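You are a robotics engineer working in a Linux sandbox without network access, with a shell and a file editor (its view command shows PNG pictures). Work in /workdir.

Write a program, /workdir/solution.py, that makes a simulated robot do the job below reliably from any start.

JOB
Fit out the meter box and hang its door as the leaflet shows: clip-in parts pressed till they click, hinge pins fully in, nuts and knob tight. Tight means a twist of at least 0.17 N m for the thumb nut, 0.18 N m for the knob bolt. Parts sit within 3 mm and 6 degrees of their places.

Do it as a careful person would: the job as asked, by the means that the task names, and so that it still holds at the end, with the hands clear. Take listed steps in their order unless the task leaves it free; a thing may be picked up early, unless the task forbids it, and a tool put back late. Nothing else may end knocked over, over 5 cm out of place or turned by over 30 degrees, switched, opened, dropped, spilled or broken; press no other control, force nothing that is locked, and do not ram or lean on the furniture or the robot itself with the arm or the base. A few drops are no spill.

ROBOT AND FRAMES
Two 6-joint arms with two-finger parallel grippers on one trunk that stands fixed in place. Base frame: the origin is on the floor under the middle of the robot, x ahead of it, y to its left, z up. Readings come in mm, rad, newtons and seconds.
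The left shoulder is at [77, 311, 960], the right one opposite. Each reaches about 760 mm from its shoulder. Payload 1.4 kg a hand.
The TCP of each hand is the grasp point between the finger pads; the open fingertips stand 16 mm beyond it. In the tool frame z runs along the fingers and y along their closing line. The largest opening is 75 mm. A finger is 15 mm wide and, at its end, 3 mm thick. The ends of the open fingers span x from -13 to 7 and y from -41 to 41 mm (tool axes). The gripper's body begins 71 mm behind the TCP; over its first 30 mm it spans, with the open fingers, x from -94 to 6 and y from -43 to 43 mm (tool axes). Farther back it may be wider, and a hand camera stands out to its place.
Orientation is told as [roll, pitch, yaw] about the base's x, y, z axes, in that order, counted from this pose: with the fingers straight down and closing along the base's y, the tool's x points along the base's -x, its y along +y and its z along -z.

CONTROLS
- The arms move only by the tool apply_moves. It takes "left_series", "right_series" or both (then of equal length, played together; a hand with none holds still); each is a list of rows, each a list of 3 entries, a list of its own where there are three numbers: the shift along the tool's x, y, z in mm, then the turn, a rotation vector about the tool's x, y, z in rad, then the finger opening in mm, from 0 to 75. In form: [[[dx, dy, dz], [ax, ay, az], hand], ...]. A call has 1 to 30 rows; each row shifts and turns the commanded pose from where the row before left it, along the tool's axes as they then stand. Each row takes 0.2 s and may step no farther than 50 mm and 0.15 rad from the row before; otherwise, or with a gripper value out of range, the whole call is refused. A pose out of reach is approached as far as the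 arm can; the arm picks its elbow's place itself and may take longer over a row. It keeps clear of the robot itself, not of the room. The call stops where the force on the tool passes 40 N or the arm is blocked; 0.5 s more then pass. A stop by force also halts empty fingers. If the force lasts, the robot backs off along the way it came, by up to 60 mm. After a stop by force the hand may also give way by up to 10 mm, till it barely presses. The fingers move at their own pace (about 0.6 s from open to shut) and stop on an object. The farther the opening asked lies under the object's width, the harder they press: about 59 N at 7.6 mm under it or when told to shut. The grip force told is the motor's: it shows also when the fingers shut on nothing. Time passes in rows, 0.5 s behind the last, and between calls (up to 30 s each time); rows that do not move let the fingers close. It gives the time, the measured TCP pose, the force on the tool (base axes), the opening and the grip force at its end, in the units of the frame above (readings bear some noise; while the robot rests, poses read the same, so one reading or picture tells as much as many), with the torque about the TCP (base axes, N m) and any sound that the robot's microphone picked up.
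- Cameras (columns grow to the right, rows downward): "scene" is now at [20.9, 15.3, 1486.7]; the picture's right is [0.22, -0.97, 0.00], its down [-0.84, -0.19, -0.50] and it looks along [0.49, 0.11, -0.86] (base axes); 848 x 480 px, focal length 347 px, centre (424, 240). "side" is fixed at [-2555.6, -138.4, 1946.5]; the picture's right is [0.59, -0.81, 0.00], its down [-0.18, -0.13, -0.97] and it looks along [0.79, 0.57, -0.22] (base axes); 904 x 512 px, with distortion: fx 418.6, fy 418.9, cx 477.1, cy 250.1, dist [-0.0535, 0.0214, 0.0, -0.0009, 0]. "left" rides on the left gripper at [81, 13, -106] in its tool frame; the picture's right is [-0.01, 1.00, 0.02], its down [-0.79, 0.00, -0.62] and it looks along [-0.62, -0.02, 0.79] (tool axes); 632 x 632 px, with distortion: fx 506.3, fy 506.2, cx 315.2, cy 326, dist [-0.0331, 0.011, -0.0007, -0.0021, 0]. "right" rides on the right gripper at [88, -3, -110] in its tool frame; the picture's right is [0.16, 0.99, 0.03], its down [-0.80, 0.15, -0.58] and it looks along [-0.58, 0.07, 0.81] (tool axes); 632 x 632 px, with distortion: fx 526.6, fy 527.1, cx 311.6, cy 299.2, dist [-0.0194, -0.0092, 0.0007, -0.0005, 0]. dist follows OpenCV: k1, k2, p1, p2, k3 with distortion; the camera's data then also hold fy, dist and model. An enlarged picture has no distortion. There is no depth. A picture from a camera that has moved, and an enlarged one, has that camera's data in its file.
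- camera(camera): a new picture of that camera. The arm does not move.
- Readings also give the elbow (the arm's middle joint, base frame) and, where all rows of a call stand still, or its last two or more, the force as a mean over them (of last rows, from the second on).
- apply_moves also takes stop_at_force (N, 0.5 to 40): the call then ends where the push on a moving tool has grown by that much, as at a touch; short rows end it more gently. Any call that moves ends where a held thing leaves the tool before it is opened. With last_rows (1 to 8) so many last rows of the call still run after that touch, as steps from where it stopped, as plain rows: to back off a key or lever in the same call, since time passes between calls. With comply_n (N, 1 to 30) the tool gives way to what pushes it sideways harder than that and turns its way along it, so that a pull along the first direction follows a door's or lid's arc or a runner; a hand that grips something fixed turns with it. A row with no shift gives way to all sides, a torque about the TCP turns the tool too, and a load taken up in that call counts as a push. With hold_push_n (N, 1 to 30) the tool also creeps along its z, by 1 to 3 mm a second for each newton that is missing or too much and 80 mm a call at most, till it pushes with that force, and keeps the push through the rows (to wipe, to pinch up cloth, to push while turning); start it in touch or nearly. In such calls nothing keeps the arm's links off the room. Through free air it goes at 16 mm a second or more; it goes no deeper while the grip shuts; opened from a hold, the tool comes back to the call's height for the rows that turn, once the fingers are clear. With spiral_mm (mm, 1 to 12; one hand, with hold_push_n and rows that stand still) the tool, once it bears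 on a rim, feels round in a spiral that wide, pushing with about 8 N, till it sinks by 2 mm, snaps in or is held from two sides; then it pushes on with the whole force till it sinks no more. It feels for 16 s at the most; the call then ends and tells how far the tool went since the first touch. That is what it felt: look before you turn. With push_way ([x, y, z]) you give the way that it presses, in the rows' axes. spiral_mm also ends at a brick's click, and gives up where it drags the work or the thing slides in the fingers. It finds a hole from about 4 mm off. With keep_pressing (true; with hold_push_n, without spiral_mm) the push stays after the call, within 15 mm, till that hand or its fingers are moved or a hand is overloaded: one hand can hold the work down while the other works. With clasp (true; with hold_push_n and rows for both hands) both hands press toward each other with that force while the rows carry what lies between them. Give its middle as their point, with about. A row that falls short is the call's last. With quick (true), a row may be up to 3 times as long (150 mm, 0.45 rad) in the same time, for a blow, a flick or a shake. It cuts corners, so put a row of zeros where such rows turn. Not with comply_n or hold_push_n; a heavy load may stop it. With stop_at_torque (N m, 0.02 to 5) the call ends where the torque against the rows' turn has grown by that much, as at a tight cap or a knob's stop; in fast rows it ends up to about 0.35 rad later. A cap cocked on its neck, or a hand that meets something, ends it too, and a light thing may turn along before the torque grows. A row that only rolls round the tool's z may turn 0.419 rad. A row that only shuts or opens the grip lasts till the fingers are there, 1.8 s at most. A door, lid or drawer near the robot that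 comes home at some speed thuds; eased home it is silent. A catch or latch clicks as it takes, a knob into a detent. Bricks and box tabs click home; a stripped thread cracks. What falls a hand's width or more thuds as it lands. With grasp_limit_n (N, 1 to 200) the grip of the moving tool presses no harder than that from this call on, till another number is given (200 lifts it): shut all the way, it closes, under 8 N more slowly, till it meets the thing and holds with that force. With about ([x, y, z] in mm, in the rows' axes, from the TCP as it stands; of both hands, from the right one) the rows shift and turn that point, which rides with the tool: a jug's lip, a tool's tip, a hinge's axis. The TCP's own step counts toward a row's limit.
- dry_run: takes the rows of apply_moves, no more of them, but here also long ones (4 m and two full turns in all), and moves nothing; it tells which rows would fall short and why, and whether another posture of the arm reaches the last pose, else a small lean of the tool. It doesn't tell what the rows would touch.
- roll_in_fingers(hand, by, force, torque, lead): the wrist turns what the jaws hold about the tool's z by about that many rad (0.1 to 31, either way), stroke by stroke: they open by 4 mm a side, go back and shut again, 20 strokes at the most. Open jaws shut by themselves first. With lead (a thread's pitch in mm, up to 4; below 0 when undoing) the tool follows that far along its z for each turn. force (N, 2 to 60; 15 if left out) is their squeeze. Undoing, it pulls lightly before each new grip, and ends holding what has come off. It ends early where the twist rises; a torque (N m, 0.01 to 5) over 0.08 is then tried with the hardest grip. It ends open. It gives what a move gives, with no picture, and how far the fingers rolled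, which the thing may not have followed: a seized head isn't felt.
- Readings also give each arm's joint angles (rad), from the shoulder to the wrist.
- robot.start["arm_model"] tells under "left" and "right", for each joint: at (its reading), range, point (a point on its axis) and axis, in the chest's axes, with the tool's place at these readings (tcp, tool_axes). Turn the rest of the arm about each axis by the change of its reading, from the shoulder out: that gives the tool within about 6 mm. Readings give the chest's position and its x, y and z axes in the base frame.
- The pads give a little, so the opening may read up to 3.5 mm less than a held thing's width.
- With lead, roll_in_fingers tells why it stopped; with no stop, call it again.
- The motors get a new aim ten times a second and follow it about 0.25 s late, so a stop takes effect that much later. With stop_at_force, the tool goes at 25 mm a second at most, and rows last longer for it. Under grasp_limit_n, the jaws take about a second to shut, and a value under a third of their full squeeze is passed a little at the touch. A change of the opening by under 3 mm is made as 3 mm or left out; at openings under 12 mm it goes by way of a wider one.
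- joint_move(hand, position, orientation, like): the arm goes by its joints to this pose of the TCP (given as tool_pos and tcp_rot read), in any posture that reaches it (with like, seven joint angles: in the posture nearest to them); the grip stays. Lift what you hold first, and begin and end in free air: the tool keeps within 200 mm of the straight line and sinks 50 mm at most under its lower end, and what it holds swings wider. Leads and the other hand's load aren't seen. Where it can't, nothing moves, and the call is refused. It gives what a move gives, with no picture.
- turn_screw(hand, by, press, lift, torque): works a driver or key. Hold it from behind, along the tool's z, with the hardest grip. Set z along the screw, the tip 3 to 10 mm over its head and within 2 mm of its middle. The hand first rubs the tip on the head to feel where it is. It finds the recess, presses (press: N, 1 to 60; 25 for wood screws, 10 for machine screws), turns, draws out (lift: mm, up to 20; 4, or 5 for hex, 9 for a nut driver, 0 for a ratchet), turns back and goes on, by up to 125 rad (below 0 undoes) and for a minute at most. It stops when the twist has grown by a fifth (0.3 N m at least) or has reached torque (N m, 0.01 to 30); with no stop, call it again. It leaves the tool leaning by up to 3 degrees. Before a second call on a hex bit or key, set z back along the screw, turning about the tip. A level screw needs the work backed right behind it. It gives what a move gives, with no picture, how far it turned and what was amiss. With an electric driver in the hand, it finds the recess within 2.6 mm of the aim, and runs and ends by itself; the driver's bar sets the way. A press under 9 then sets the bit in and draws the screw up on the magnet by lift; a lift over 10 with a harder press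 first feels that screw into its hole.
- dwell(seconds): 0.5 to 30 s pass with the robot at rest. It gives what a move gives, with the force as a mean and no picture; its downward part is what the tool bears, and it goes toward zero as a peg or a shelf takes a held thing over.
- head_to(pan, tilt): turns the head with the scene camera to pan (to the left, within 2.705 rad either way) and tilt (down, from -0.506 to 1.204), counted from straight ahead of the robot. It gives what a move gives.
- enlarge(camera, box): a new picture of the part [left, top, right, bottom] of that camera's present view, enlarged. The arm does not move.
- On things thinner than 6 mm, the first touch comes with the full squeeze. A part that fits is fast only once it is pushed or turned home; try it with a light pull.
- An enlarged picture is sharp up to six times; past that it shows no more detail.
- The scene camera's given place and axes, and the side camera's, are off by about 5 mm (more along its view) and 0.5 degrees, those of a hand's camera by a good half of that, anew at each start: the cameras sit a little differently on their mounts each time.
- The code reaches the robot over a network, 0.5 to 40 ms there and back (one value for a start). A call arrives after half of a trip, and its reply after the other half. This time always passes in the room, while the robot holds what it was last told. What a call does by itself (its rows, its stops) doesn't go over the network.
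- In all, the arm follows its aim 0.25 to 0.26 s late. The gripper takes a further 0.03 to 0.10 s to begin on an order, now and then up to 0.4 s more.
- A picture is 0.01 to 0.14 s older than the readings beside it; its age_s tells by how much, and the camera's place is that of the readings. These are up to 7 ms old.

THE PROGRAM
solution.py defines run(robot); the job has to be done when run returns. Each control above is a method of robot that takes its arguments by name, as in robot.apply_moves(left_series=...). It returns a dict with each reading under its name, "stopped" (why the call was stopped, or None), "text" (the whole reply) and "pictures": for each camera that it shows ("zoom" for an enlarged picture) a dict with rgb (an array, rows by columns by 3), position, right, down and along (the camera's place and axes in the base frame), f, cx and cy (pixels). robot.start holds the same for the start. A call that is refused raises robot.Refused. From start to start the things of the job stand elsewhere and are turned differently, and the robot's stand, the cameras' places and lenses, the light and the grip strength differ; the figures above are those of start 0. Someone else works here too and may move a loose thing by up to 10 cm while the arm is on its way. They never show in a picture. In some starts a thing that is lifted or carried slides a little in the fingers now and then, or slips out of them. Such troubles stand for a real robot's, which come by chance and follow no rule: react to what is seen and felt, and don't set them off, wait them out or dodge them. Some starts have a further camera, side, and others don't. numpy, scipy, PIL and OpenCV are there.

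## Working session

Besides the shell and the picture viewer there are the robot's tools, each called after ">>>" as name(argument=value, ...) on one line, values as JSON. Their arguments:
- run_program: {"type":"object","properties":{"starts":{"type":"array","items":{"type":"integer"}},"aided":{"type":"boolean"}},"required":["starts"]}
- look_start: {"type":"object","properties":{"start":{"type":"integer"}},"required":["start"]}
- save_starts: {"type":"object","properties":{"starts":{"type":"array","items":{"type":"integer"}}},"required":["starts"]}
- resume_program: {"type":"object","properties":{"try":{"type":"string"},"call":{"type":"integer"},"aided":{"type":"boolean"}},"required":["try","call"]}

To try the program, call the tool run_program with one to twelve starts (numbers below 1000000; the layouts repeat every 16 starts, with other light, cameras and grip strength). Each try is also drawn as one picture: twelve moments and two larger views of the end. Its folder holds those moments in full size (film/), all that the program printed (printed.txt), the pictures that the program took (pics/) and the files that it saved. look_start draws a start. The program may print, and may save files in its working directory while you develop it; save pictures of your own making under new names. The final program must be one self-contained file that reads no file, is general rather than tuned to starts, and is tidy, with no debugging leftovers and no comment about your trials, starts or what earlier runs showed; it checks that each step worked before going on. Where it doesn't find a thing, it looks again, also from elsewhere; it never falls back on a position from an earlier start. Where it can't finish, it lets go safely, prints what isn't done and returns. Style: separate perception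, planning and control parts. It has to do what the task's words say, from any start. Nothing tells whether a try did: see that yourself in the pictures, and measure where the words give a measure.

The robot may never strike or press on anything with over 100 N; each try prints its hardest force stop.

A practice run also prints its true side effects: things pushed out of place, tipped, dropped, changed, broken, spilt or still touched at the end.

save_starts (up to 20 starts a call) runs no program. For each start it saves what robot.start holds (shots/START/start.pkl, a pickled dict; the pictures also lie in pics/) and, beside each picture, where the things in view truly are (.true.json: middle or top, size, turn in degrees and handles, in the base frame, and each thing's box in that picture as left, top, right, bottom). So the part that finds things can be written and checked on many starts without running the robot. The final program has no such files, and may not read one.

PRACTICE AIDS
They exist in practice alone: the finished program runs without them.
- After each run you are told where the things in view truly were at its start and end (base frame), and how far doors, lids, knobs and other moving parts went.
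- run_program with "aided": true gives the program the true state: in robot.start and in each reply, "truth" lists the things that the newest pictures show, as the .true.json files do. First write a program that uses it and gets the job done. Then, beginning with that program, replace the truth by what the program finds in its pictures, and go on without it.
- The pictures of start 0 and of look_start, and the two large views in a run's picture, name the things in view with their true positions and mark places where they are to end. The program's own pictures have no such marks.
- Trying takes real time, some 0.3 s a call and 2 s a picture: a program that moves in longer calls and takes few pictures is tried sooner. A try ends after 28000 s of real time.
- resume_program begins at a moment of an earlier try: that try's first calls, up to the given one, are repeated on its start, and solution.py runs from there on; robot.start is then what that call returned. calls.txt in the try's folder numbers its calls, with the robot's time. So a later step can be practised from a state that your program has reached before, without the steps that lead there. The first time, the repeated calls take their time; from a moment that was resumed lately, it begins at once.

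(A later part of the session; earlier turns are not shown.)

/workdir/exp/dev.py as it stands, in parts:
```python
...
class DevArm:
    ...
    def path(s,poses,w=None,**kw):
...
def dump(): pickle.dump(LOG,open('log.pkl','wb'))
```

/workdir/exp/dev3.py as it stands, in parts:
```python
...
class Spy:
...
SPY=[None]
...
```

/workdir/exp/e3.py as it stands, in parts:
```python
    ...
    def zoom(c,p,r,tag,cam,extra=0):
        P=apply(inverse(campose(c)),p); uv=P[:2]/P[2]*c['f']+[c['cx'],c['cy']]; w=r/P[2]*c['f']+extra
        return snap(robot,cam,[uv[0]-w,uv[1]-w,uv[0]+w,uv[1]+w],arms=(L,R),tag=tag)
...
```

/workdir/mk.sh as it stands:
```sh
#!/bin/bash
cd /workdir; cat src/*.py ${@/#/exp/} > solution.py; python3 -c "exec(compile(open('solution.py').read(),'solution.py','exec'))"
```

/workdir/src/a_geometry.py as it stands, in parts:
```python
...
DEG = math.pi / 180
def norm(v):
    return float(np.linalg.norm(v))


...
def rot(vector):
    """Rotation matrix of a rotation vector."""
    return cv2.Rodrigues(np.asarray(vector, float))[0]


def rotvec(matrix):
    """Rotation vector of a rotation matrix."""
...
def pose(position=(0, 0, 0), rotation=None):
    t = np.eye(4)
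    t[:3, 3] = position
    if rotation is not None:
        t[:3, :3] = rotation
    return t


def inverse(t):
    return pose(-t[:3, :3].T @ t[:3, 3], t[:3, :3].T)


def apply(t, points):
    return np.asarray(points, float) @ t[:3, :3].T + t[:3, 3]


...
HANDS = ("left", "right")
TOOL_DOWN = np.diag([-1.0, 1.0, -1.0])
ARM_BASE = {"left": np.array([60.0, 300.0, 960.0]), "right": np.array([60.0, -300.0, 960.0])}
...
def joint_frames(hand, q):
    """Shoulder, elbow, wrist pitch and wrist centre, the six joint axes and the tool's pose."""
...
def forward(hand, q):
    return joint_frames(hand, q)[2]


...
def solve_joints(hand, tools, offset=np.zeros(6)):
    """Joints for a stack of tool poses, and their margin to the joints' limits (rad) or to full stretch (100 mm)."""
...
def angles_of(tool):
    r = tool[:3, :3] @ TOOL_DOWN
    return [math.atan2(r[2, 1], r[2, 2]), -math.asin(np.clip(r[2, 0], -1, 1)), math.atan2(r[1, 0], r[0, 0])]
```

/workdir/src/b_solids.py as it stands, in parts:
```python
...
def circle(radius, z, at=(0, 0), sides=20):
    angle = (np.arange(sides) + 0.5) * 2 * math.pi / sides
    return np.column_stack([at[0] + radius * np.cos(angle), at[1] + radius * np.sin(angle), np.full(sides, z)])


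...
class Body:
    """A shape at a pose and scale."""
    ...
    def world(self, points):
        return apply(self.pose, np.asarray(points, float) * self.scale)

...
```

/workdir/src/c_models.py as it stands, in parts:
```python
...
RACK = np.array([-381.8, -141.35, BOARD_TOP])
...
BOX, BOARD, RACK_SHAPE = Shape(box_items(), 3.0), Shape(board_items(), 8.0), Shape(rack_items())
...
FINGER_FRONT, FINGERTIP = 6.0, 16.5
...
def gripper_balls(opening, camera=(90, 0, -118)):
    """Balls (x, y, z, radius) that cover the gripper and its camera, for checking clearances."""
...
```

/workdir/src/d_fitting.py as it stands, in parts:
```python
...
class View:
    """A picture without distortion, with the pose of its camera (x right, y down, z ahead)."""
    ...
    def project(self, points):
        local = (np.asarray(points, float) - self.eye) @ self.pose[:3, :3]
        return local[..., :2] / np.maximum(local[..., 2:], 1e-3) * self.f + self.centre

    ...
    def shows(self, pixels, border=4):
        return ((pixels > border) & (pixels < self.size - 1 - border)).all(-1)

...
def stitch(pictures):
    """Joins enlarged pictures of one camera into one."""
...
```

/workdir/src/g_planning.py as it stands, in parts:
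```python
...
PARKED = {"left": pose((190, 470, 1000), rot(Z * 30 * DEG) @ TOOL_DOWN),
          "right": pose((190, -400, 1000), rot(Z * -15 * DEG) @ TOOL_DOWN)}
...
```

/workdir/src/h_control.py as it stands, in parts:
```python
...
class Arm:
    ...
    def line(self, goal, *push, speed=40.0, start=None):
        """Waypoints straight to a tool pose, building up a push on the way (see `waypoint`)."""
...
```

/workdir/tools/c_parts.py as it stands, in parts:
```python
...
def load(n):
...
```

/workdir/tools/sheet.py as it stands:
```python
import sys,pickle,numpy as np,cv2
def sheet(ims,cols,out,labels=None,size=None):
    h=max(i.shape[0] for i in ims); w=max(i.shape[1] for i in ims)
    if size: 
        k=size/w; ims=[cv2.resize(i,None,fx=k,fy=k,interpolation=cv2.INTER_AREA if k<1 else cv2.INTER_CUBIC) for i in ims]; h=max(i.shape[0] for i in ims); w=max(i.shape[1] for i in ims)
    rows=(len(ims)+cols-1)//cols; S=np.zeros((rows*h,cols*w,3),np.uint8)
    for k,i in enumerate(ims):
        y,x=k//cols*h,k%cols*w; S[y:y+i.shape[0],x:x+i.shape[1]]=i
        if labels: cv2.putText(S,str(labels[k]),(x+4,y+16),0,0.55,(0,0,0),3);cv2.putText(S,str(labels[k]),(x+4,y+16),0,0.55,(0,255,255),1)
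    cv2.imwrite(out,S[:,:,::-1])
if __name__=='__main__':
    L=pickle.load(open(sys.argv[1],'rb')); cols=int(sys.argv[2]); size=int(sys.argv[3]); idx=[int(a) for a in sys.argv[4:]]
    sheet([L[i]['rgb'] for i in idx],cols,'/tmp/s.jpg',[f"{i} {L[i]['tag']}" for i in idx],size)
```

View /tmp/s.jpg

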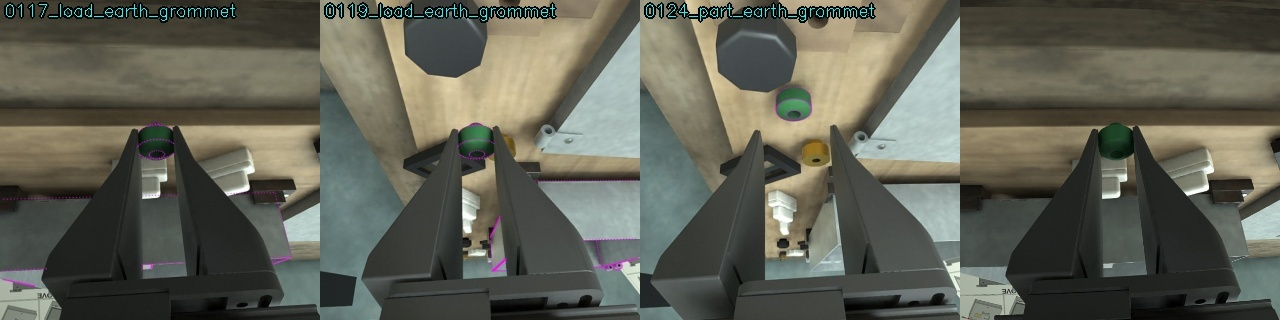

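```bash
cd /workdir/tools && cat > pic.py <<'E'
from calib import *
import json,glob
def pic(run,n):
    f=glob.glob(f'/workdir/runs/{run}/pics/{n:03d}_*.png')[0]; p=json.load(open(f[:-3]+'json')); p['rgb']=cv2.imread(f)[:,:,::-1].copy(); return p
E
cat > /tmp/t.py <<'E'
import sys; sys.path.insert(0,'/workdir/tools')
from pic import *
ims=[];L=[]
for f in sorted(glob.glob('/workdir/runs/032_start1/pics/*zoom.png')):
    n=int(f.split('/')[-1][:3]); 
    if n>200: break
    v=View(pic('032_start1',n)); u=v.project([520,237,773])
    if v.shows(u,30): x,y=u.astype(int); c=cv2.copyMakeBorder(v.rgb,80,80,80,80,0)[y:y+160,x:x+160]; ims.append(cv2.resize(c,(320,320),interpolation=cv2.INTER_CUBIC)); L.append(str(n))
sheet(ims,4,'/tmp/s.jpg',L)
E
python3 /tmp/t.py
```

```text
(no output)
```

View /tmp/s.jpg

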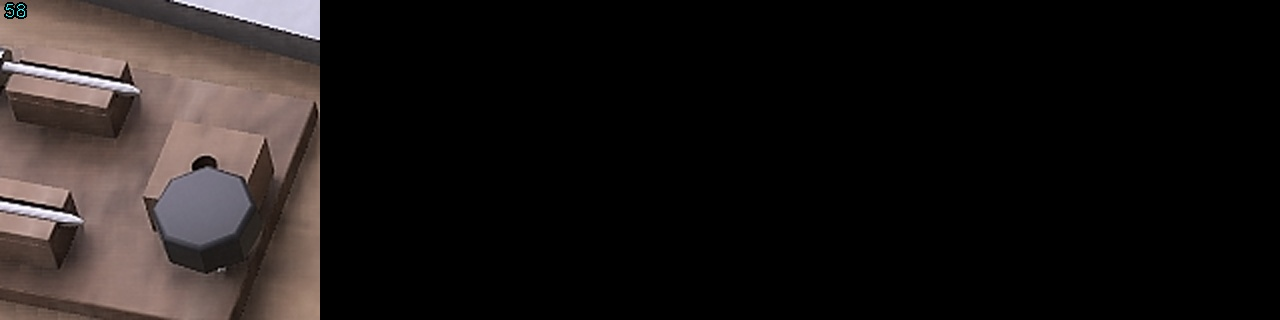

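```bash
cd /workdir/tools && cat > /tmp/t.py <<'E'
import sys; sys.path.insert(0,'/workdir/tools')
from pic import *
J=pickle.load(open('/workdir/data/jigs2.pkl','rb'))
ims=[];L=[]
def cr(v,p,l):
    u=v.project(p); x,y=u.astype(int); c=cv2.copyMakeBorder(v.rgb,150,150,150,150,0)[y+20:y+280,x+20:x+280]; ims.append(cv2.resize(c,(210,210),interpolation=cv2.INTER_AREA)); L.append(l)
for n in range(16):
    S=pickle.load(open(f'/workdir/data/scene{n}.pkl','rb')); T,s,C=J[n]; m=View(stitch(S[1:]),C); cr(m,Body(BOX,T,s).world(RACK+(25,0,20)),str(n))
v=View(stitch([pic('032_start1',n) for n in range(5,11)])); cr(v,[520,260,773],'t=5s')
v=View(stitch([pic('030_start1',n) for n in range(5,11)])); cr(v,[520,260,773],'030 t=5s')
sheet(ims,6,'/tmp/s.jpg',L)
E
python3 /tmp/t.py
```

```text
(no output)
```

View /tmp/s.jpg

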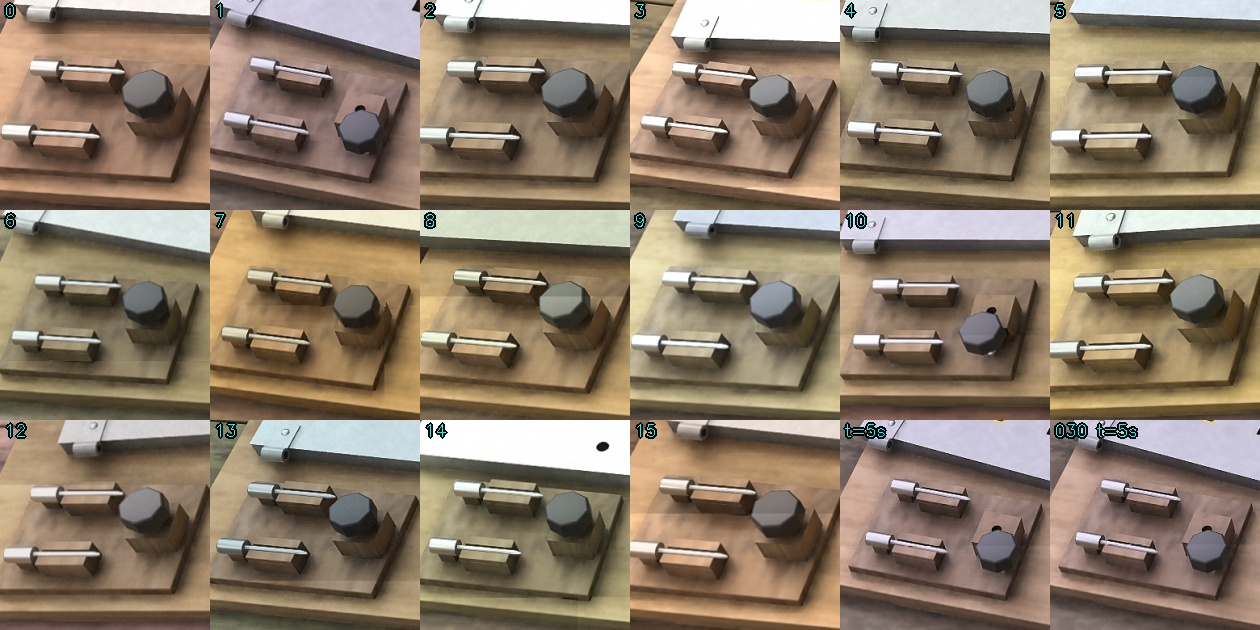

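```bash
cd /workdir
grep "^\[27[0-9] \|^\[28[0-2]" runs/032_start1/log.txt | grep "off\|load" | cut -c1-100;  grep -v "confirm\|   sight\|   load\|  off\|push\|   jig\|home\|find" runs/032_start2/log.txt | cut -c1-150 | sed -n 9,70p; cd tools; cat > dbg2.py <<'E'
import sys,glob,cv2,os
from sheet import sheet
# dbg2.py COLS SIZE RUN:n,n,n ...
cols,size=int(sys.argv[1]),int(sys.argv[2]); F=[]
for a in sys.argv[3:]:
    run,ns=a.split(':')
    for n in ns.split(','): F+=sorted(glob.glob(f'/workdir/runs/{run}/dbg/{int(n):04d}*.jpg'))[:1]
ims=[cv2.imread(f)[:,:,::-1] for f in F]; ims=[cv2.resize(i,None,fx=size/i.shape[1],fy=size/i.shape[1],interpolation=cv2.INTER_AREA) for i in ims]
sheet(ims,cols,'/tmp/s.jpg',[os.path.basename(f)[:-4] for f in F])
E
python3 dbg2.py 3 420 032_start1:278,371 032_start2:129
```

```text
[270 480s]    load 0.76 n141 [-0.  -0.  -0.1] [ 0.3  2.5 -0. ] w 44.9
[270 480s]   off [ 0.4 -1.7 10.5] [-2.6  0.1 -0.3] lean 26
[272 482s]    load 0.75 n141 [ 0.  0. -0.] [-0.   0.1 -0. ] w 44.9
[272 482s]   off [ 1.2 -2.4 10.6] [-0.7 -0.4  0.3] lean 28
[274 484s]    load 0.78 n141 [0. 0. 0.] [-0. -0.  0.] w 44.9
[274 484s]   off [-0.7  0.7  7.7] [ 0.6 -0.1 -0.3] lean 29
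[276 485s]    load 0.74 n141 [ 0.  0. -0.] [ 0.2  0.7 -0. ] w 44.9
[276 485s]   off [-0.1 -0.5 13.9] [-0.9  0.3  0.2] lean 28
[278 487s]    load 0.78 n141 [ 0. -0.  0.] [-0.2 -0.8  0. ] w 44.9
[278 487s]   off [-0.1  0.5  7.7] [ 1.  -0.1 -0.3] lean 29
[280 488s]    load 0.72 n141 [ 0. -0. -0.] [ 0.2  0.7 -0. ] w 44.9
[280 488s]   off [ 0.8 -0.8 13.8] [-0.9  0.1  0.3] lean 28
[282 491s]    load 0.78 n141 [ 0.  0. -0.] [-0.2 -0.7  0. ] w 44.9
[282 491s]   off [-0.2  0.7  7.6] [ 1.1 -0.  -0.2] lean 29
[89 181s]    part fuse carrier 0.63 n206 [ 1.6  1.7 -0.6] [-2.   2.1 -2. ]
[96 192s] pick fuse carrier right 28.8 reads 28.2 lean 43 grip 54.5 tip [ 1.6  0.3 23.5] plan [ 0.  0. 23.]
[104 208s]    part fuse carrier 0.66 n210 [-3.3  1.3 -0.5] [1.1 1.  0.1]
[110 225s]    part cable grommet 0.64 n170 [-2.6 -0.3  0.7] [-0.1 -3.4 -4.7]
[115 231s] pick cable grommet left 24.7 reads 24.6 lean 32 grip 54.4 tip [-2.6 -0.4  6.3] plan [-1.   0.   5.5]
[123 245s]    part cable grommet 0.86 n152 [-4.2 -1.5 -3. ] [-0.2 -0.2 -2.5]
[129 260s]    part cable grommet 0.00 n0 [0. 0. 0.] [0. 0. 0.]
[129 260s] TROUBLE the cable grommet is no longer where it was
[129 260s] persist:2457 draw_near:2233 put_on_board:2150 bring:2130 pick:2027 look_at:2078 
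[148 273s] survey missing []
[151 285s]    part cable grommet 0.78 n173 [-0.5 -0.7 -0.1] [-0.1 -0.1  1.1]
[161 302s] pick cable grommet left 24.7 reads 24.0 lean 53 grip 53.9 tip [-2.3 -0.3  7.7] plan [ 2.4 -0.   6.2]
[169 316s]    part cable grommet 0.82 n158 [ 0.3  0.  -0.2] [0.3 0.3 0.6]
[176 340s]    part earth grommet 0.81 n128 [ 0.2 -0.2  1.5] [-0.2 -0.6  0.7]
[186 356s] pick earth grommet right 20.2 reads 18.2 lean 9 grip 53.9 tip [ 2.1 -0.7 13.4] plan [ 0.5 -0.1  5.4]
[194 371s]    part earth grommet 0.79 n130 [-0.9  1.7 -2.6] [1.  0.4 0.1]
[200 387s]    part thumb nut 0.75 n109 [-0.3 -0.7 -0.2] [-0.   0.3  0.5]
[210 404s] pick thumb nut left 21.6 reads 19.2 lean 22 grip 54.2 tip [ 4.5  0.3 13.1] plan [ 1.5 -0.   6.9]
[218 418s]    part thumb nut 0.69 n102 [-0.2  2.1 -3.7] [0. 0. 0.]
[249 473s] CHECKPOINT pulled
[251 480s]    part fuse board 0.76 n500 [ 1.8 -1.2 -2. ] [0.1 0.2 0.3]
[259 496s] TROUBLE the fingers shut to 0.0 mm on the 50.1 mm of the fuse board
[259 496s] persist:2457 fit:2251 bring:2130 pick:2034 
[280 504s] survey missing []
[282 513s]    part fuse board 0.68 n500 [3.1 2.4 0.3] [0.3 0.  0.7]
[292 529s] pick fuse board right 50.1 reads 49.6 lean 22 grip 54.0 tip [26.  24.4 12.7] plan [28.8 24.5  9.2]
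[300 543s]    part fuse board 0.69 n500 [-0.5  0.9  1. ] [ 0.9 -0.4  0.2]
[306 557s]    part fuse board 0.75 n500 [ 0.1  0.4 -1.3] [-0.   0.2  0.1]
[316 576s] pick fuse board left 50.1 reads 49.3 lean 16 grip 54.6 tip [29.2 24.6 17.7] plan [29.6 24.5 11.1]
[322 584s]   misfit [3.  0.9]
[324 586s]   misfit [1.7 1.1]
[328 591s] CHECKPOINT 3 fuse board
[328 591s] STEP 3 fuse board ok
[333 601s]    part main switch 0.77 n194 [ 1.2  1.5 -0.9] [-0.5  1.1  0.7]
[342 617s] NOTE stopped in row 5 (right hand): the held thing left the tool; the commanded pose is now the measured one
[342 617s] TROUBLE the move was stopped: stopped in row 5 (right hand): the held thing left the tool; the commanded pose is now t
[342 617s] persist:2457 fit:2251 bring:2130 pick:2036 glide:1903 follow:1900 drive:1930 play:1944 
[364 624s] survey missing []
[366 631s]    part main switch 0.61 n222 [1.4 0.2 0.5] [-0.2  0.6  0.3]
[376 649s] pick main switch right 26.9 reads 26.2 lean 52 grip 53.7 tip [ 0.9  0.3 26.8] plan [ 0.   0.  27.3]
[384 666s]    part main switch 0.80 n125 [-0.   1.  -1.5] [-0.6 -0.1 -0.1]
[391 687s]    part main switch 0.73 n274 [ 0.9  0.9 -3.3] [ 0.6 -0.1 -0.2]
[401 704s] pick main switch left 17.2 reads 16.3 lean 1 grip 54.0 tip [ 0.7 -2.3 27.8] plan [ 0.  0. 19.]
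[408 715s]   misfit [6.4 6.8]
[412 718s]   misfit [6.2 7.7]
[416 722s]   misfit [6.4 6.6]
[420 725s]   misfit [6.1 4.6]
[424 729s]   misfit [6.3 5.9]
[428 732s]   misfit [6.3 5.9]
[432 736s]   misfit [6.3 5.9]
[436 739s]   misfit [6.2 6.3]
[440 743s]   misfit [6.1 5.7]
[444 746s]   misfit [6.2 5.5]
[448 750s]   misfit [6.1 4.8]
[452 753s]   misfit [6.2 5.9]
[452 753s] persist:2457 fit:2252 enter:2285 
[452 753s] FAILED 10 main switch the main switch does not enter its seat
[454 760s] CHECKPOINT end
[454 760s] done 603s real
```

View /tmp/s.jpg

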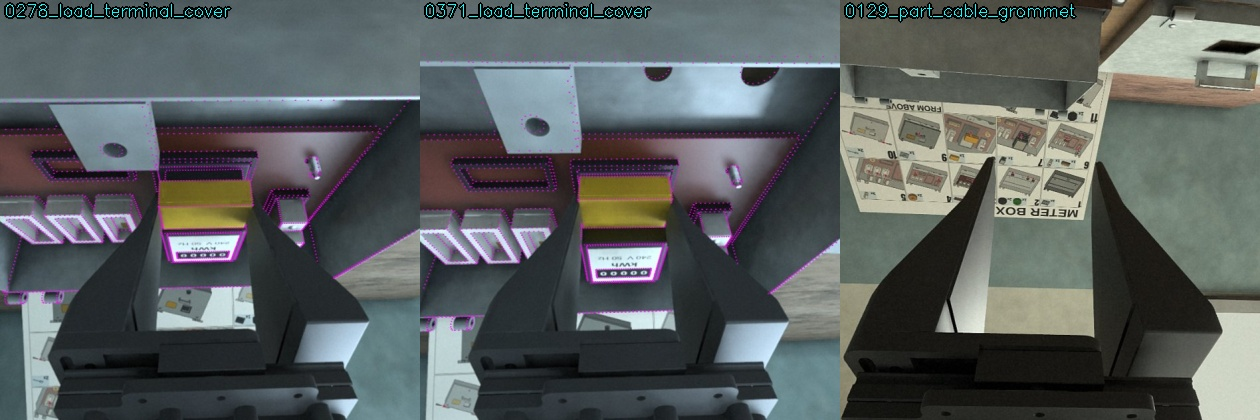

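```bash
cd /workdir && for s in 2 0; do grep "home" runs/032_start$s/log.txt | sed 's/.*home//' | tr '\n' ' '; echo; done; grep "^\[12[4-9] " runs/032_start2/log.txt; grep "^\[40[4-9] \|^\[41[0-6] " runs/032_start2/log.txt | grep off; sed -n 140,146p runs/032_start2/calls.txt | cut -c1-300; ls runs/032_start2
```

```text
 [-0.6  1.2 -1.4]  [-1.  -0.3  0.5]  [-0.6 -0.9 -1.5]  [-0.7  0.1 -0.8]  [-2.3  0.2  4.6]  [2.1 2.8 8.5]  [ 2.2 -1.5  5.6]  [-1.5  1.6 10.8]  [-4.9  0.7  3.2]  [ 2.9 -1.9  7.2]  [-1.8  1.9 10.7]  [-1.1  1.7 -0.6]  [ 4.  -2.7  9.1] 
 [-0.3 -0.9 -1. ]  [-0.6  0.5 -0.9]  [-0.3  0.8 -0.7]  [-1.2 -0.9 -1.9]  [-0.5  1.4  0.2]  [-1.2 -0.5 -0.2]  [-0.3 -0.6 -0.8]  [-0.   1.8 -0.2]  [-1.3  0.6  0.1]  [-0.2  0.6 -1.1]  [-1.3 -0.  -1.1]  [-0.8  0.4 -0.4]  [-0.9 -1.  -1.1]  [-1.4  0.4 -0.6]  [-0.  -0.8 -1.6] 
[126 250s]    jig 0.67 n1200 [-0. -0.  0.] [0. 0. 0.] [546.95 109.46 764.63  -1.52   0.96]
[129 260s]    sight 0.60 n500 [1.7 2.7 5.1] [ 0.7 -0.1 -0.2]
[129 260s]    part cable grommet 0.00 n0 [0. 0. 0.] [0. 0. 0.]
[129 260s]    find cable grommet []
[129 260s] TROUBLE the cable grommet is no longer where it was
[129 260s] persist:2457 draw_near:2233 put_on_board:2150 bring:2130 pick:2027 look_at:2078 
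[404 711s]   off [ 7.5  0.1 22.8] [-0.9 -1.1  0.2] lean 1
[406 713s]   off [ 5.1  2.  14.4] [-0.4 -0.9 -0.3] lean 3
[408 715s]   off [6.3 2.6 6.1] [ 0.4 -1.  -1.1] lean 4
[410 716s]   off [ 7.5  1.1 17.8] [-0.2 -0.8 -1.4] lean 5
[412 718s]   off [7.5 2.  6.1] [-0.2 -0.4 -1.3] lean 5
[414 720s]   off [ 7.9  2.9 20.5] [ 0.1 -0.4 -1.3] lean 6
[416 722s]   off [6.2 2.3 6.1] [-0.5  0.1 -1.1] lean 6
140 272.7 s enlarge
141 273.1 s enlarge
142 273.1 s enlarge
143 273.2 s enlarge
144 273.2 s enlarge
145 273.2 s enlarge
146 273.2 s enlarge
calls.txt
dbg
film
film.png
log.txt
pics
printed.txt
solution.py
state249.pkl
state328.pkl
state454.pkl
state52.pkl
```

```bash
cd /workdir && sed -n 122,132p runs/032_start2/calls.txt; cat > solution.py <<'E'
def run(robot):
    print(robot.start['text']); print(robot.start['stopped'], [k for k in robot.start])
E
```

```text
122 244.8 s apply_moves
123 244.8 s camera
124 250.4 s apply_moves
125 250.4 s enlarge
126 250.5 s enlarge
127 257.1 s apply_moves
128 260.2 s apply_moves
129 260.2 s camera
130 262.1 s apply_moves
131 263.2 s apply_moves
132 264.5 s apply_moves
```

>>> resume_program(try="032_start2", call=128, aided=true)

```text
start 2: the program ran to its end; ended at 260 s after 0 calls; force stops 0; side effects: none; picture: runs/033_start2/film.png
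truly, at the start (base frame, mm): fuse board middle [636.0, -176.0, 764.0], turned -89.0 degrees; case door middle [568.0, 402.0, 775.0], turned 91.0 degrees; hinge pin middle [383.0, 464.0, 776.0], turned 90.0 degrees; hinge pin middle [429.0, 466.0, 776.0], turned 90.0 degrees; cable grommet middle [352.0, 235.0, 750.0], turned -92.0 degrees; cable grommet middle [344.0, 182.0, 752.0], turned -85.0 degrees; earth grommet middle [354.0, 59.0, 748.0], turned -165.0 degrees; thumb nut middle [362.0, -36.0, 748.0], turned 102.0 degrees; thumb nut middle [391.0, -80.0, 762.0], turned -62.0 degrees; fuse carrier middle [526.0, -334.0, 761.0], turned 3.0 degrees; fuse carrier middle [420.0, -281.0, 761.0], turned -63.0 degrees; fuse carrier middle [474.0, -251.0, 769.0], turned 132.0 degrees; neutral link middle [430.0, -218.0, 764.0], turned 0.0 degrees; main switch middle [484.0, -302.0, 763.0], turned 38.0 degrees; electric meter middle [513.0, -98.0, 771.0], turned 176.0 degrees; sight window middle [367.0, 291.0, 761.0], turned 83.0 degrees
truly, at the end (base frame, mm): fuse board middle [636.0, -176.0, 764.0], turned -89.0 degrees; case door middle [568.0, 401.0, 775.0], turned 91.0 degrees; hinge pin middle [383.0, 464.0, 776.0], turned 18.0 degrees; hinge pin middle [429.0, 466.0, 776.0], turned 18.0 degrees; cable grommet middle [403.0, 256.0, 763.0], turned -60.0 degrees; cable grommet middle [344.0, 182.0, 752.0], turned -85.0 degrees; earth grommet middle [354.0, 59.0, 748.0], turned -165.0 degrees; thumb nut middle [362.0, -36.0, 748.0], turned 102.0 degrees; thumb nut middle [391.0, -80.0, 762.0], turned -62.0 degrees; fuse carrier middle [413.0, 13.0, 769.0], turned 149.0 degrees; fuse carrier middle [420.0, -281.0, 761.0], turned -63.0 degrees; fuse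 carrier middle [474.0, -251.0, 769.0], turned 132.0 degrees; neutral link middle [430.0, -218.0, 764.0], turned 0.0 degrees; main switch middle [483.0, -302.0, 763.0], turned 23.0 degrees; electric meter middle [513.0, -98.0, 771.0], turned 176.0 degrees; terminal cover middle [542.0, -277.0, 762.0], turned 178.0 degrees
clock: 260.2
left_tool_pos: [199.2, 477.0, 998.6]
left_tcp_rot: [0.016, -0.063, 0.503]
left_wrist_force: [1.8, 0.7, 1.0]
left_wrist_torque: [-0.02, -0.01, 0.05]
left_gripper_width: 42.6
left_grip_force: 0.0
left_joint angles: [-0.843, -0.079, 0.0, 1.819, 1.339, 1.566, -0.339]
left_elbow: [59.0, 299.0, 1223.0]
right_tool_pos: [320.1, 185.5, 897.4]
right_tcp_rot: [0.084, -1.047, 0.009]
right_wrist_force: [0.9, 0.9, 2.0]
right_wrist_torque: [-0.04, 0.01, 0.03]
right_gripper_width: 41.0
right_grip_force: 0.0
right_joint angles: [1.285, 0.784, 0.0, 1.297, 0.475, 2.499, 0.927]
right_elbow: [118.0, -101.9, 1146.8]
right hand out of reach, approached as far as the arm can: row 13 (row 13: the arm would meet the robot's body; short by 19.0 mm and 0.0 rad)
right joints allow a turn about the tool's z of: [1.047, -2.967]
chest position: [-0.1, -0.1, 960.1]
chest axes: [[1.0, 0.0, 0.0], [0.0, 1.0, 0.0], [0.0, 0.0, 1.0]]
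head pan, tilt: [0.08, 0.92]
None ['stopped', 'text', 'clock', 'left_tool_pos', 'left_tcp_rot', 'left_wrist_force', 'left_wrist_torque', 'left_gripper_width', 'left_grip_force', 'left_joint angles', 'left_elbow', 'right_tool_pos', 'right_tcp_rot', 'right_wrist_force', 'right_wrist_torque', 'right_gripper_width', 'right_grip_force', 'right_joint angles', 'right_elbow', 'right hand out of reach, approached as far as the arm can', "right joints allow a turn about the tool's z of", 'chest position', 'chest axes', 'head pan, tilt', 'truth', 'pictures', 'arm_model']
```

```bash
cd /workdir
cat > exp/g2.py <<'E'
def run(robot):
    robot=SPY[0]=Spy(robot); rs=np.random.default_rng(0); out=[]
    for hand,sg in (('right',1),('left',-1)):
        for hd in HANDS: robot.joint_move(hand=hd,position=PARKED[hd][:3,3].tolist(),orientation=angles_of(PARKED[hd]))
        T0=pose((400,0,930),rot(Z*sg*0.7)@rot(-Y*0.4)@TOOL_DOWN)
        robot.joint_move(hand=hand,position=T0[:3,3].tolist(),orientation=angles_of(T0))
        n=0
        while n<(450 if sg>0 else 150):
            T=pose((rs.uniform(150,450),sg*rs.uniform(-350,400),rs.uniform(760,1000)),rot(np.append(rs.uniform(-1.1,1.1,2),0))@rot(Z*(sg*.7+rs.uniform(-2,2)))@TOOL_DOWN)
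            q,m=solve_joints(hand,T)
            if m<0.15 or (sg*q[0]<0.9 and rs.random()<0.9): continue
            q0=solve_joints(hand,T0)[0]; P=[forward(hand,q0+(q-q0)*s) for s in np.linspace(0,1,5)]
            rows=[[(inverse(a)@b)[:3,3].tolist(),rotvec(inverse(a)@b).tolist(),40] for a,b in zip(P,P[1:])]
            try: t=robot.dry_run(**{hand+'_series':rows})['text']
            except robot.Refused as e: t='REF '+str(e)
            out.append((hand,q,t)); n+=1
    pickle.dump(out,open('dry.pkl','wb')); print(collections.Counter('body' in o[2] for o in out))
E
./mk.sh dev3.py g2.py
```

```text
(no output)
```

>>> run_program(starts=[2], aided=true)

```text
start 2: the program ran to its end; ended at 10 s after 606 calls; force stops 0; side effects: none; picture: runs/034_start2/film.png
truly, at the start (base frame, mm): fuse board middle [636.0, -176.0, 764.0], turned -89.0 degrees; case door middle [568.0, 402.0, 775.0], turned 91.0 degrees; hinge pin middle [383.0, 464.0, 776.0], turned 90.0 degrees; hinge pin middle [429.0, 466.0, 776.0], turned 90.0 degrees; cable grommet middle [352.0, 235.0, 750.0], turned -92.0 degrees; cable grommet middle [344.0, 182.0, 752.0], turned -85.0 degrees; earth grommet middle [354.0, 59.0, 748.0], turned -165.0 degrees; thumb nut middle [362.0, -36.0, 748.0], turned 102.0 degrees; thumb nut middle [391.0, -80.0, 762.0], turned -62.0 degrees; fuse carrier middle [526.0, -334.0, 761.0], turned 3.0 degrees; fuse carrier middle [420.0, -281.0, 761.0], turned -63.0 degrees; fuse carrier middle [474.0, -251.0, 769.0], turned 132.0 degrees; neutral link middle [430.0, -218.0, 764.0], turned 0.0 degrees; main switch middle [484.0, -302.0, 763.0], turned 38.0 degrees; electric meter middle [513.0, -98.0, 771.0], turned 176.0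 degrees; sight window middle [367.0, 291.0, 761.0], turned 83.0 degrees
truly, at the end (base frame, mm): fuse board middle [636.0, -176.0, 764.0], turned -89.0 degrees; case door middle [568.0, 402.0, 775.0], turned 91.0 degrees; hinge pin middle [383.0, 464.0, 776.0], turned 90.0 degrees; hinge pin middle [429.0, 466.0, 776.0], turned 90.0 degrees; cable grommet middle [352.0, 235.0, 750.0], turned -92.0 degrees; cable grommet middle [344.0, 182.0, 752.0], turned -85.0 degrees; earth grommet middle [354.0, 59.0, 748.0], turned -165.0 degrees; thumb nut middle [362.0, -36.0, 748.0], turned 102.0 degrees; thumb nut middle [391.0, -80.0, 762.0], turned -62.0 degrees; fuse carrier middle [526.0, -334.0, 761.0], turned 3.0 degrees; fuse carrier middle [420.0, -281.0, 761.0], turned -63.0 degrees; fuse carrier middle [474.0, -251.0, 769.0], turned 132.0 degrees; neutral link middle [430.0, -218.0, 764.0], turned 0.0 degrees; main switch middle [484.0, -302.0, 763.0], turned 38.0 degrees; electric meter middle [513.0, -98.0, 771.0], turned 176.0 degrees; terminal cover middle [542.0, -277.0, 762.0], turned 178.0 degrees
Counter({False: 434, True: 166})
```

```bash
cd /workdir/tools && cat > /tmp/t.py <<'E'
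import sys; sys.path.insert(0,'/workdir/tools')
from calib import *
import re
D=pickle.load(open('/workdir/runs/034_start2/dry.pkl','rb'))
print(collections.Counter(re.sub(r'[-\d.]+','#',d[2])[:150] for d in D).most_common(6))
im=np.full((800,1300,3),255,np.uint8)
for hand,q,t in D:
    P,_,T=joint_frames(hand,q); sg=1 if hand=='right' else -1
    bad='body' in t; c=(0,0,255) if bad else (0,160,0) if 'short' not in t or 'none' in t else (255,0,0)
    w=P[2]
    cv2.circle(im,(int(400+sg*w[1]),int(400-w[0])),3,c,-1 if sg>0 else 1)
    cv2.circle(im,(int(800+w[0]),int(1250-w[2])),3,c,-1 if sg>0 else 1)
    cv2.circle(im,(int(400+sg*q[0]*300),int(900-np.hypot(*(w[:2]-ARM_BASE[hand][:2]))*.8)),3,c,-1 if sg>0 else 1)
for x in range(0,400,100): cv2.line(im,(0,400-x),(780,400-x),(200,200,200)); cv2.line(im,(800+x,0),(800+x,500),(200,200,200))
for a in (0.8,1.0,1.2): cv2.line(im,(int(400+300*a),450),(int(400+300*a),800),(200,200,200))
cv2.line(im,(400,0),(400,420),(200,200,200))
cv2.imwrite('/tmp/s.jpg',im)
E
python3 /tmp/t.py
```

```text
[('every row is in reach', 426), ("right hand would fall short: row # (row #: the arm would meet the robot's body; short by # mm and # rad; no clear posture reaches the last pose from h", 89), ("right hand would fall short: row #, # (row #: the arm would meet the robot's body; short by # mm and # rad; no clear posture reaches the last pose fro", 36), ("left hand would fall short: row # (row #: the arm would meet the robot's body; short by # mm and # rad; no clear posture reaches the last pose from he", 26), ("left hand would fall short: row #, # (row #: the arm would meet the robot's body; short by # mm and # rad; no clear posture reaches the last pose from", 12), ('right hand would fall short: row # (row #: the arm would meet the other arm; short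 by # mm and # rad; no clear posture reaches the last pose from here', 6)]
```

View /tmp/s.jpg

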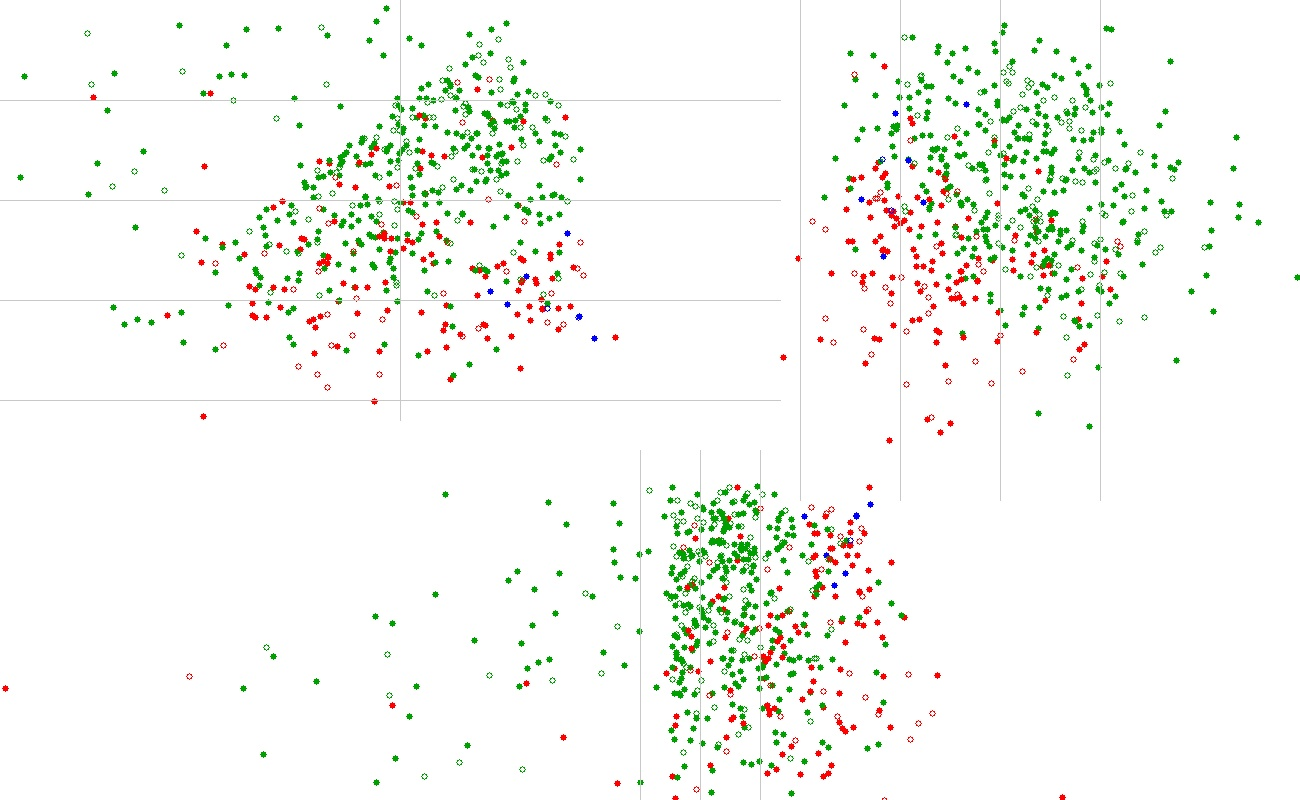

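```bash
cd /workdir/tools && cat > /tmp/t.py <<'E'
import sys; sys.path.insert(0,'/workdir/tools')
from calib import *
D=[d for d in pickle.load(open('/workdir/runs/034_start2/dry.pkl','rb')) if 'other arm' not in d[2]]
B=[];y=[]
loc=np.array([(0,0,10,15),(-30,0,-40,35),(-44,0,-85,45),(-44,0,-166,35),(88,0,-112,20)],float)
for hand,q,t in D:
    P,_,T=joint_frames(hand,q)
    b=np.vstack([np.column_stack([apply(T,loc[:,:3]),loc[:,3]]),[(*P[2],35)]]); b[:,1]*=1 if hand=='right' else -1
    B.append(b); y.append('body' in t and 'row 4' in t or ', 4' in t)
B=np.array(B); y=np.array(y)
def clr(p,B=B):
    x0,z0,z1=p[:3]; dx=B[...,0]-x0; dz=np.maximum(z0-B[...,2],B[...,2]-z1)
    return np.where((dx>0)&(dz>0),np.hypot(dx,dz),np.maximum(dx,dz))-B[...,3]-np.append(p[3:],np.zeros(9-len(p)))
from scipy.optimize import differential_evolution as de
r=de(lambda p:np.logaddexp(0,clr(p).min(1)*np.where(y,1,-1)/4).clip(0,4).sum()+1e-3*(p[3:]**2).sum(),[(50,300),(600,950),(850,1050)]+[(-20,40)]*6,seed=0,maxiter=300,tol=1e-4)
print(r.x.round(),r.fun); c=clr(r.x); m=c.min(1)
print('bad but clear',np.sort(m[y&(m>0)]).round()); print('good but hit',np.sort(m[~y&(m<0)]).round()); print(np.bincount(c[y].argmin(1)))
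for i in np.flatnonzero(y&(m>15)): print(D[i][0],(D[i][1]/DEG).round(),B[i,[0,3,4,5],:3].round().tolist(),joint_frames(*D[i][:2])[0][1].round())
E
python3 /tmp/t.py
```

```text
[157. 639. 854.   2.  31.  14.  -5.  -2.  12.] 79.68669873908222
bad but clear [ 2.  2.  3.  3.  4.  7.  8. 12. 15. 23. 26. 32. 38. 63. 88. 94.]
good but hit [-22. -17.  -8.  -7.  -6.  -6.  -4.  -2.  -1.  -0.  -0.]
[ 7 77 32  2 42  6]
right [ 52.  -4. 160.  35.  75. -15.] [[253.0, -334.0, 926.0], [147.0, -189.0, 951.0], [120.0, -323.0, 995.0], [155.0, -178.0, 1024.0]] [  61. -299. 1223.]
right [ 62. -10. 139.  67.  52.  14.] [[228.0, -265.0, 941.0], [145.0, -139.0, 1042.0], [101.0, -273.0, 1022.0], [154.0, -121.0, 1114.0]] [  48. -323. 1220.]
right [ 72. -22. 142.  61.  27.   2.] [[169.0, -217.0, 901.0], [110.0, -147.0, 1058.0], [87.0, -279.0, 1011.0], [111.0, -145.0, 1132.0]] [  36. -374. 1205.]
right [ 70. -48. 141.  51.  17.  12.] [[164.0, -146.0, 959.0], [100.0, -192.0, 1123.0], [66.0, -253.0, 999.0], [85.0, -232.0, 1183.0]] [  -1. -465. 1137.]
right [ 70.   7. 138.  65.  53.  29.] [[218.0, -239.0, 906.0], [131.0, -107.0, 994.0], [86.0, -241.0, 978.0], [143.0, -72.0, 1059.0]] [  77. -253. 1222.]
right [ 73. -17. 140.  76.  29.   2.] [[160.0, -264.0, 926.0], [106.0, -150.0, 1056.0], [86.0, -292.0, 1054.0], [113.0, -126.0, 1126.0]] [  44. -353. 1213.]
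left [-93. -34. 139.  77. -47. -13.] [[178.0, -220.0, 975.0], [55.0, -179.0, 1101.0], [80.0, -308.0, 1047.0], [55.0, -176.0, 1175.0]] [  66.  428. 1178.]
left [-74.  52.  84. -17. -15. -80.] [[242.0, 334.0, 853.0], [196.0, 187.0, 949.0], [106.0, 278.0, 887.0], [179.0, 124.0, 986.0]] [ 122.   80. 1122.]
```

```bash
cd /workdir/tools && cat > /tmp/t.py <<'E'
import sys; sys.path.insert(0,'/workdir/tools')
from calib import *
D=pickle.load(open('/workdir/runs/034_start2/dry.pkl','rb'))
loc=gripper_balls(40,(88,0,-110)).copy(); loc[:,3]+=0.015*np.linalg.norm(loc[:,::2]-(0,FINGERTIP),axis=1)
P=np.array([apply(forward(h,q),loc[:,:3]) for h,q,t in D]); y=np.array(['row 4' in t or ', 4' in t for h,q,t in D]); x,yy,z=np.moveaxis(P,-1,0)
for x0,z0,r in ((160,860,50),(170,870,60),(180,880,60),(185,890,70),(190,870,70),(170,900,70)):
    m=(np.minimum(np.maximum(x-x0,z-z0),np.hypot(x-60,np.maximum(abs(yy)-300,0))-r)-loc[:,3]).min(1)
    print(x0,z0,r,'bad but clear',np.sort(m[y&(m>0)]).round(),'good but hit',(~y&(m<0)).sum())
E
python3 /tmp/t.py
```

```text
160 860 50 bad but clear [ 1.  4. 14. 15. 25.] good but hit 98
170 870 60 bad but clear [ 4.  5. 15.] good but hit 123
180 880 60 bad but clear [5.] good but hit 145
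185 890 70 bad but clear [] good but hit 181
190 870 70 bad but clear [] good but hit 172
170 900 70 bad but clear [ 4.  5. 15.] good but hit 159
```

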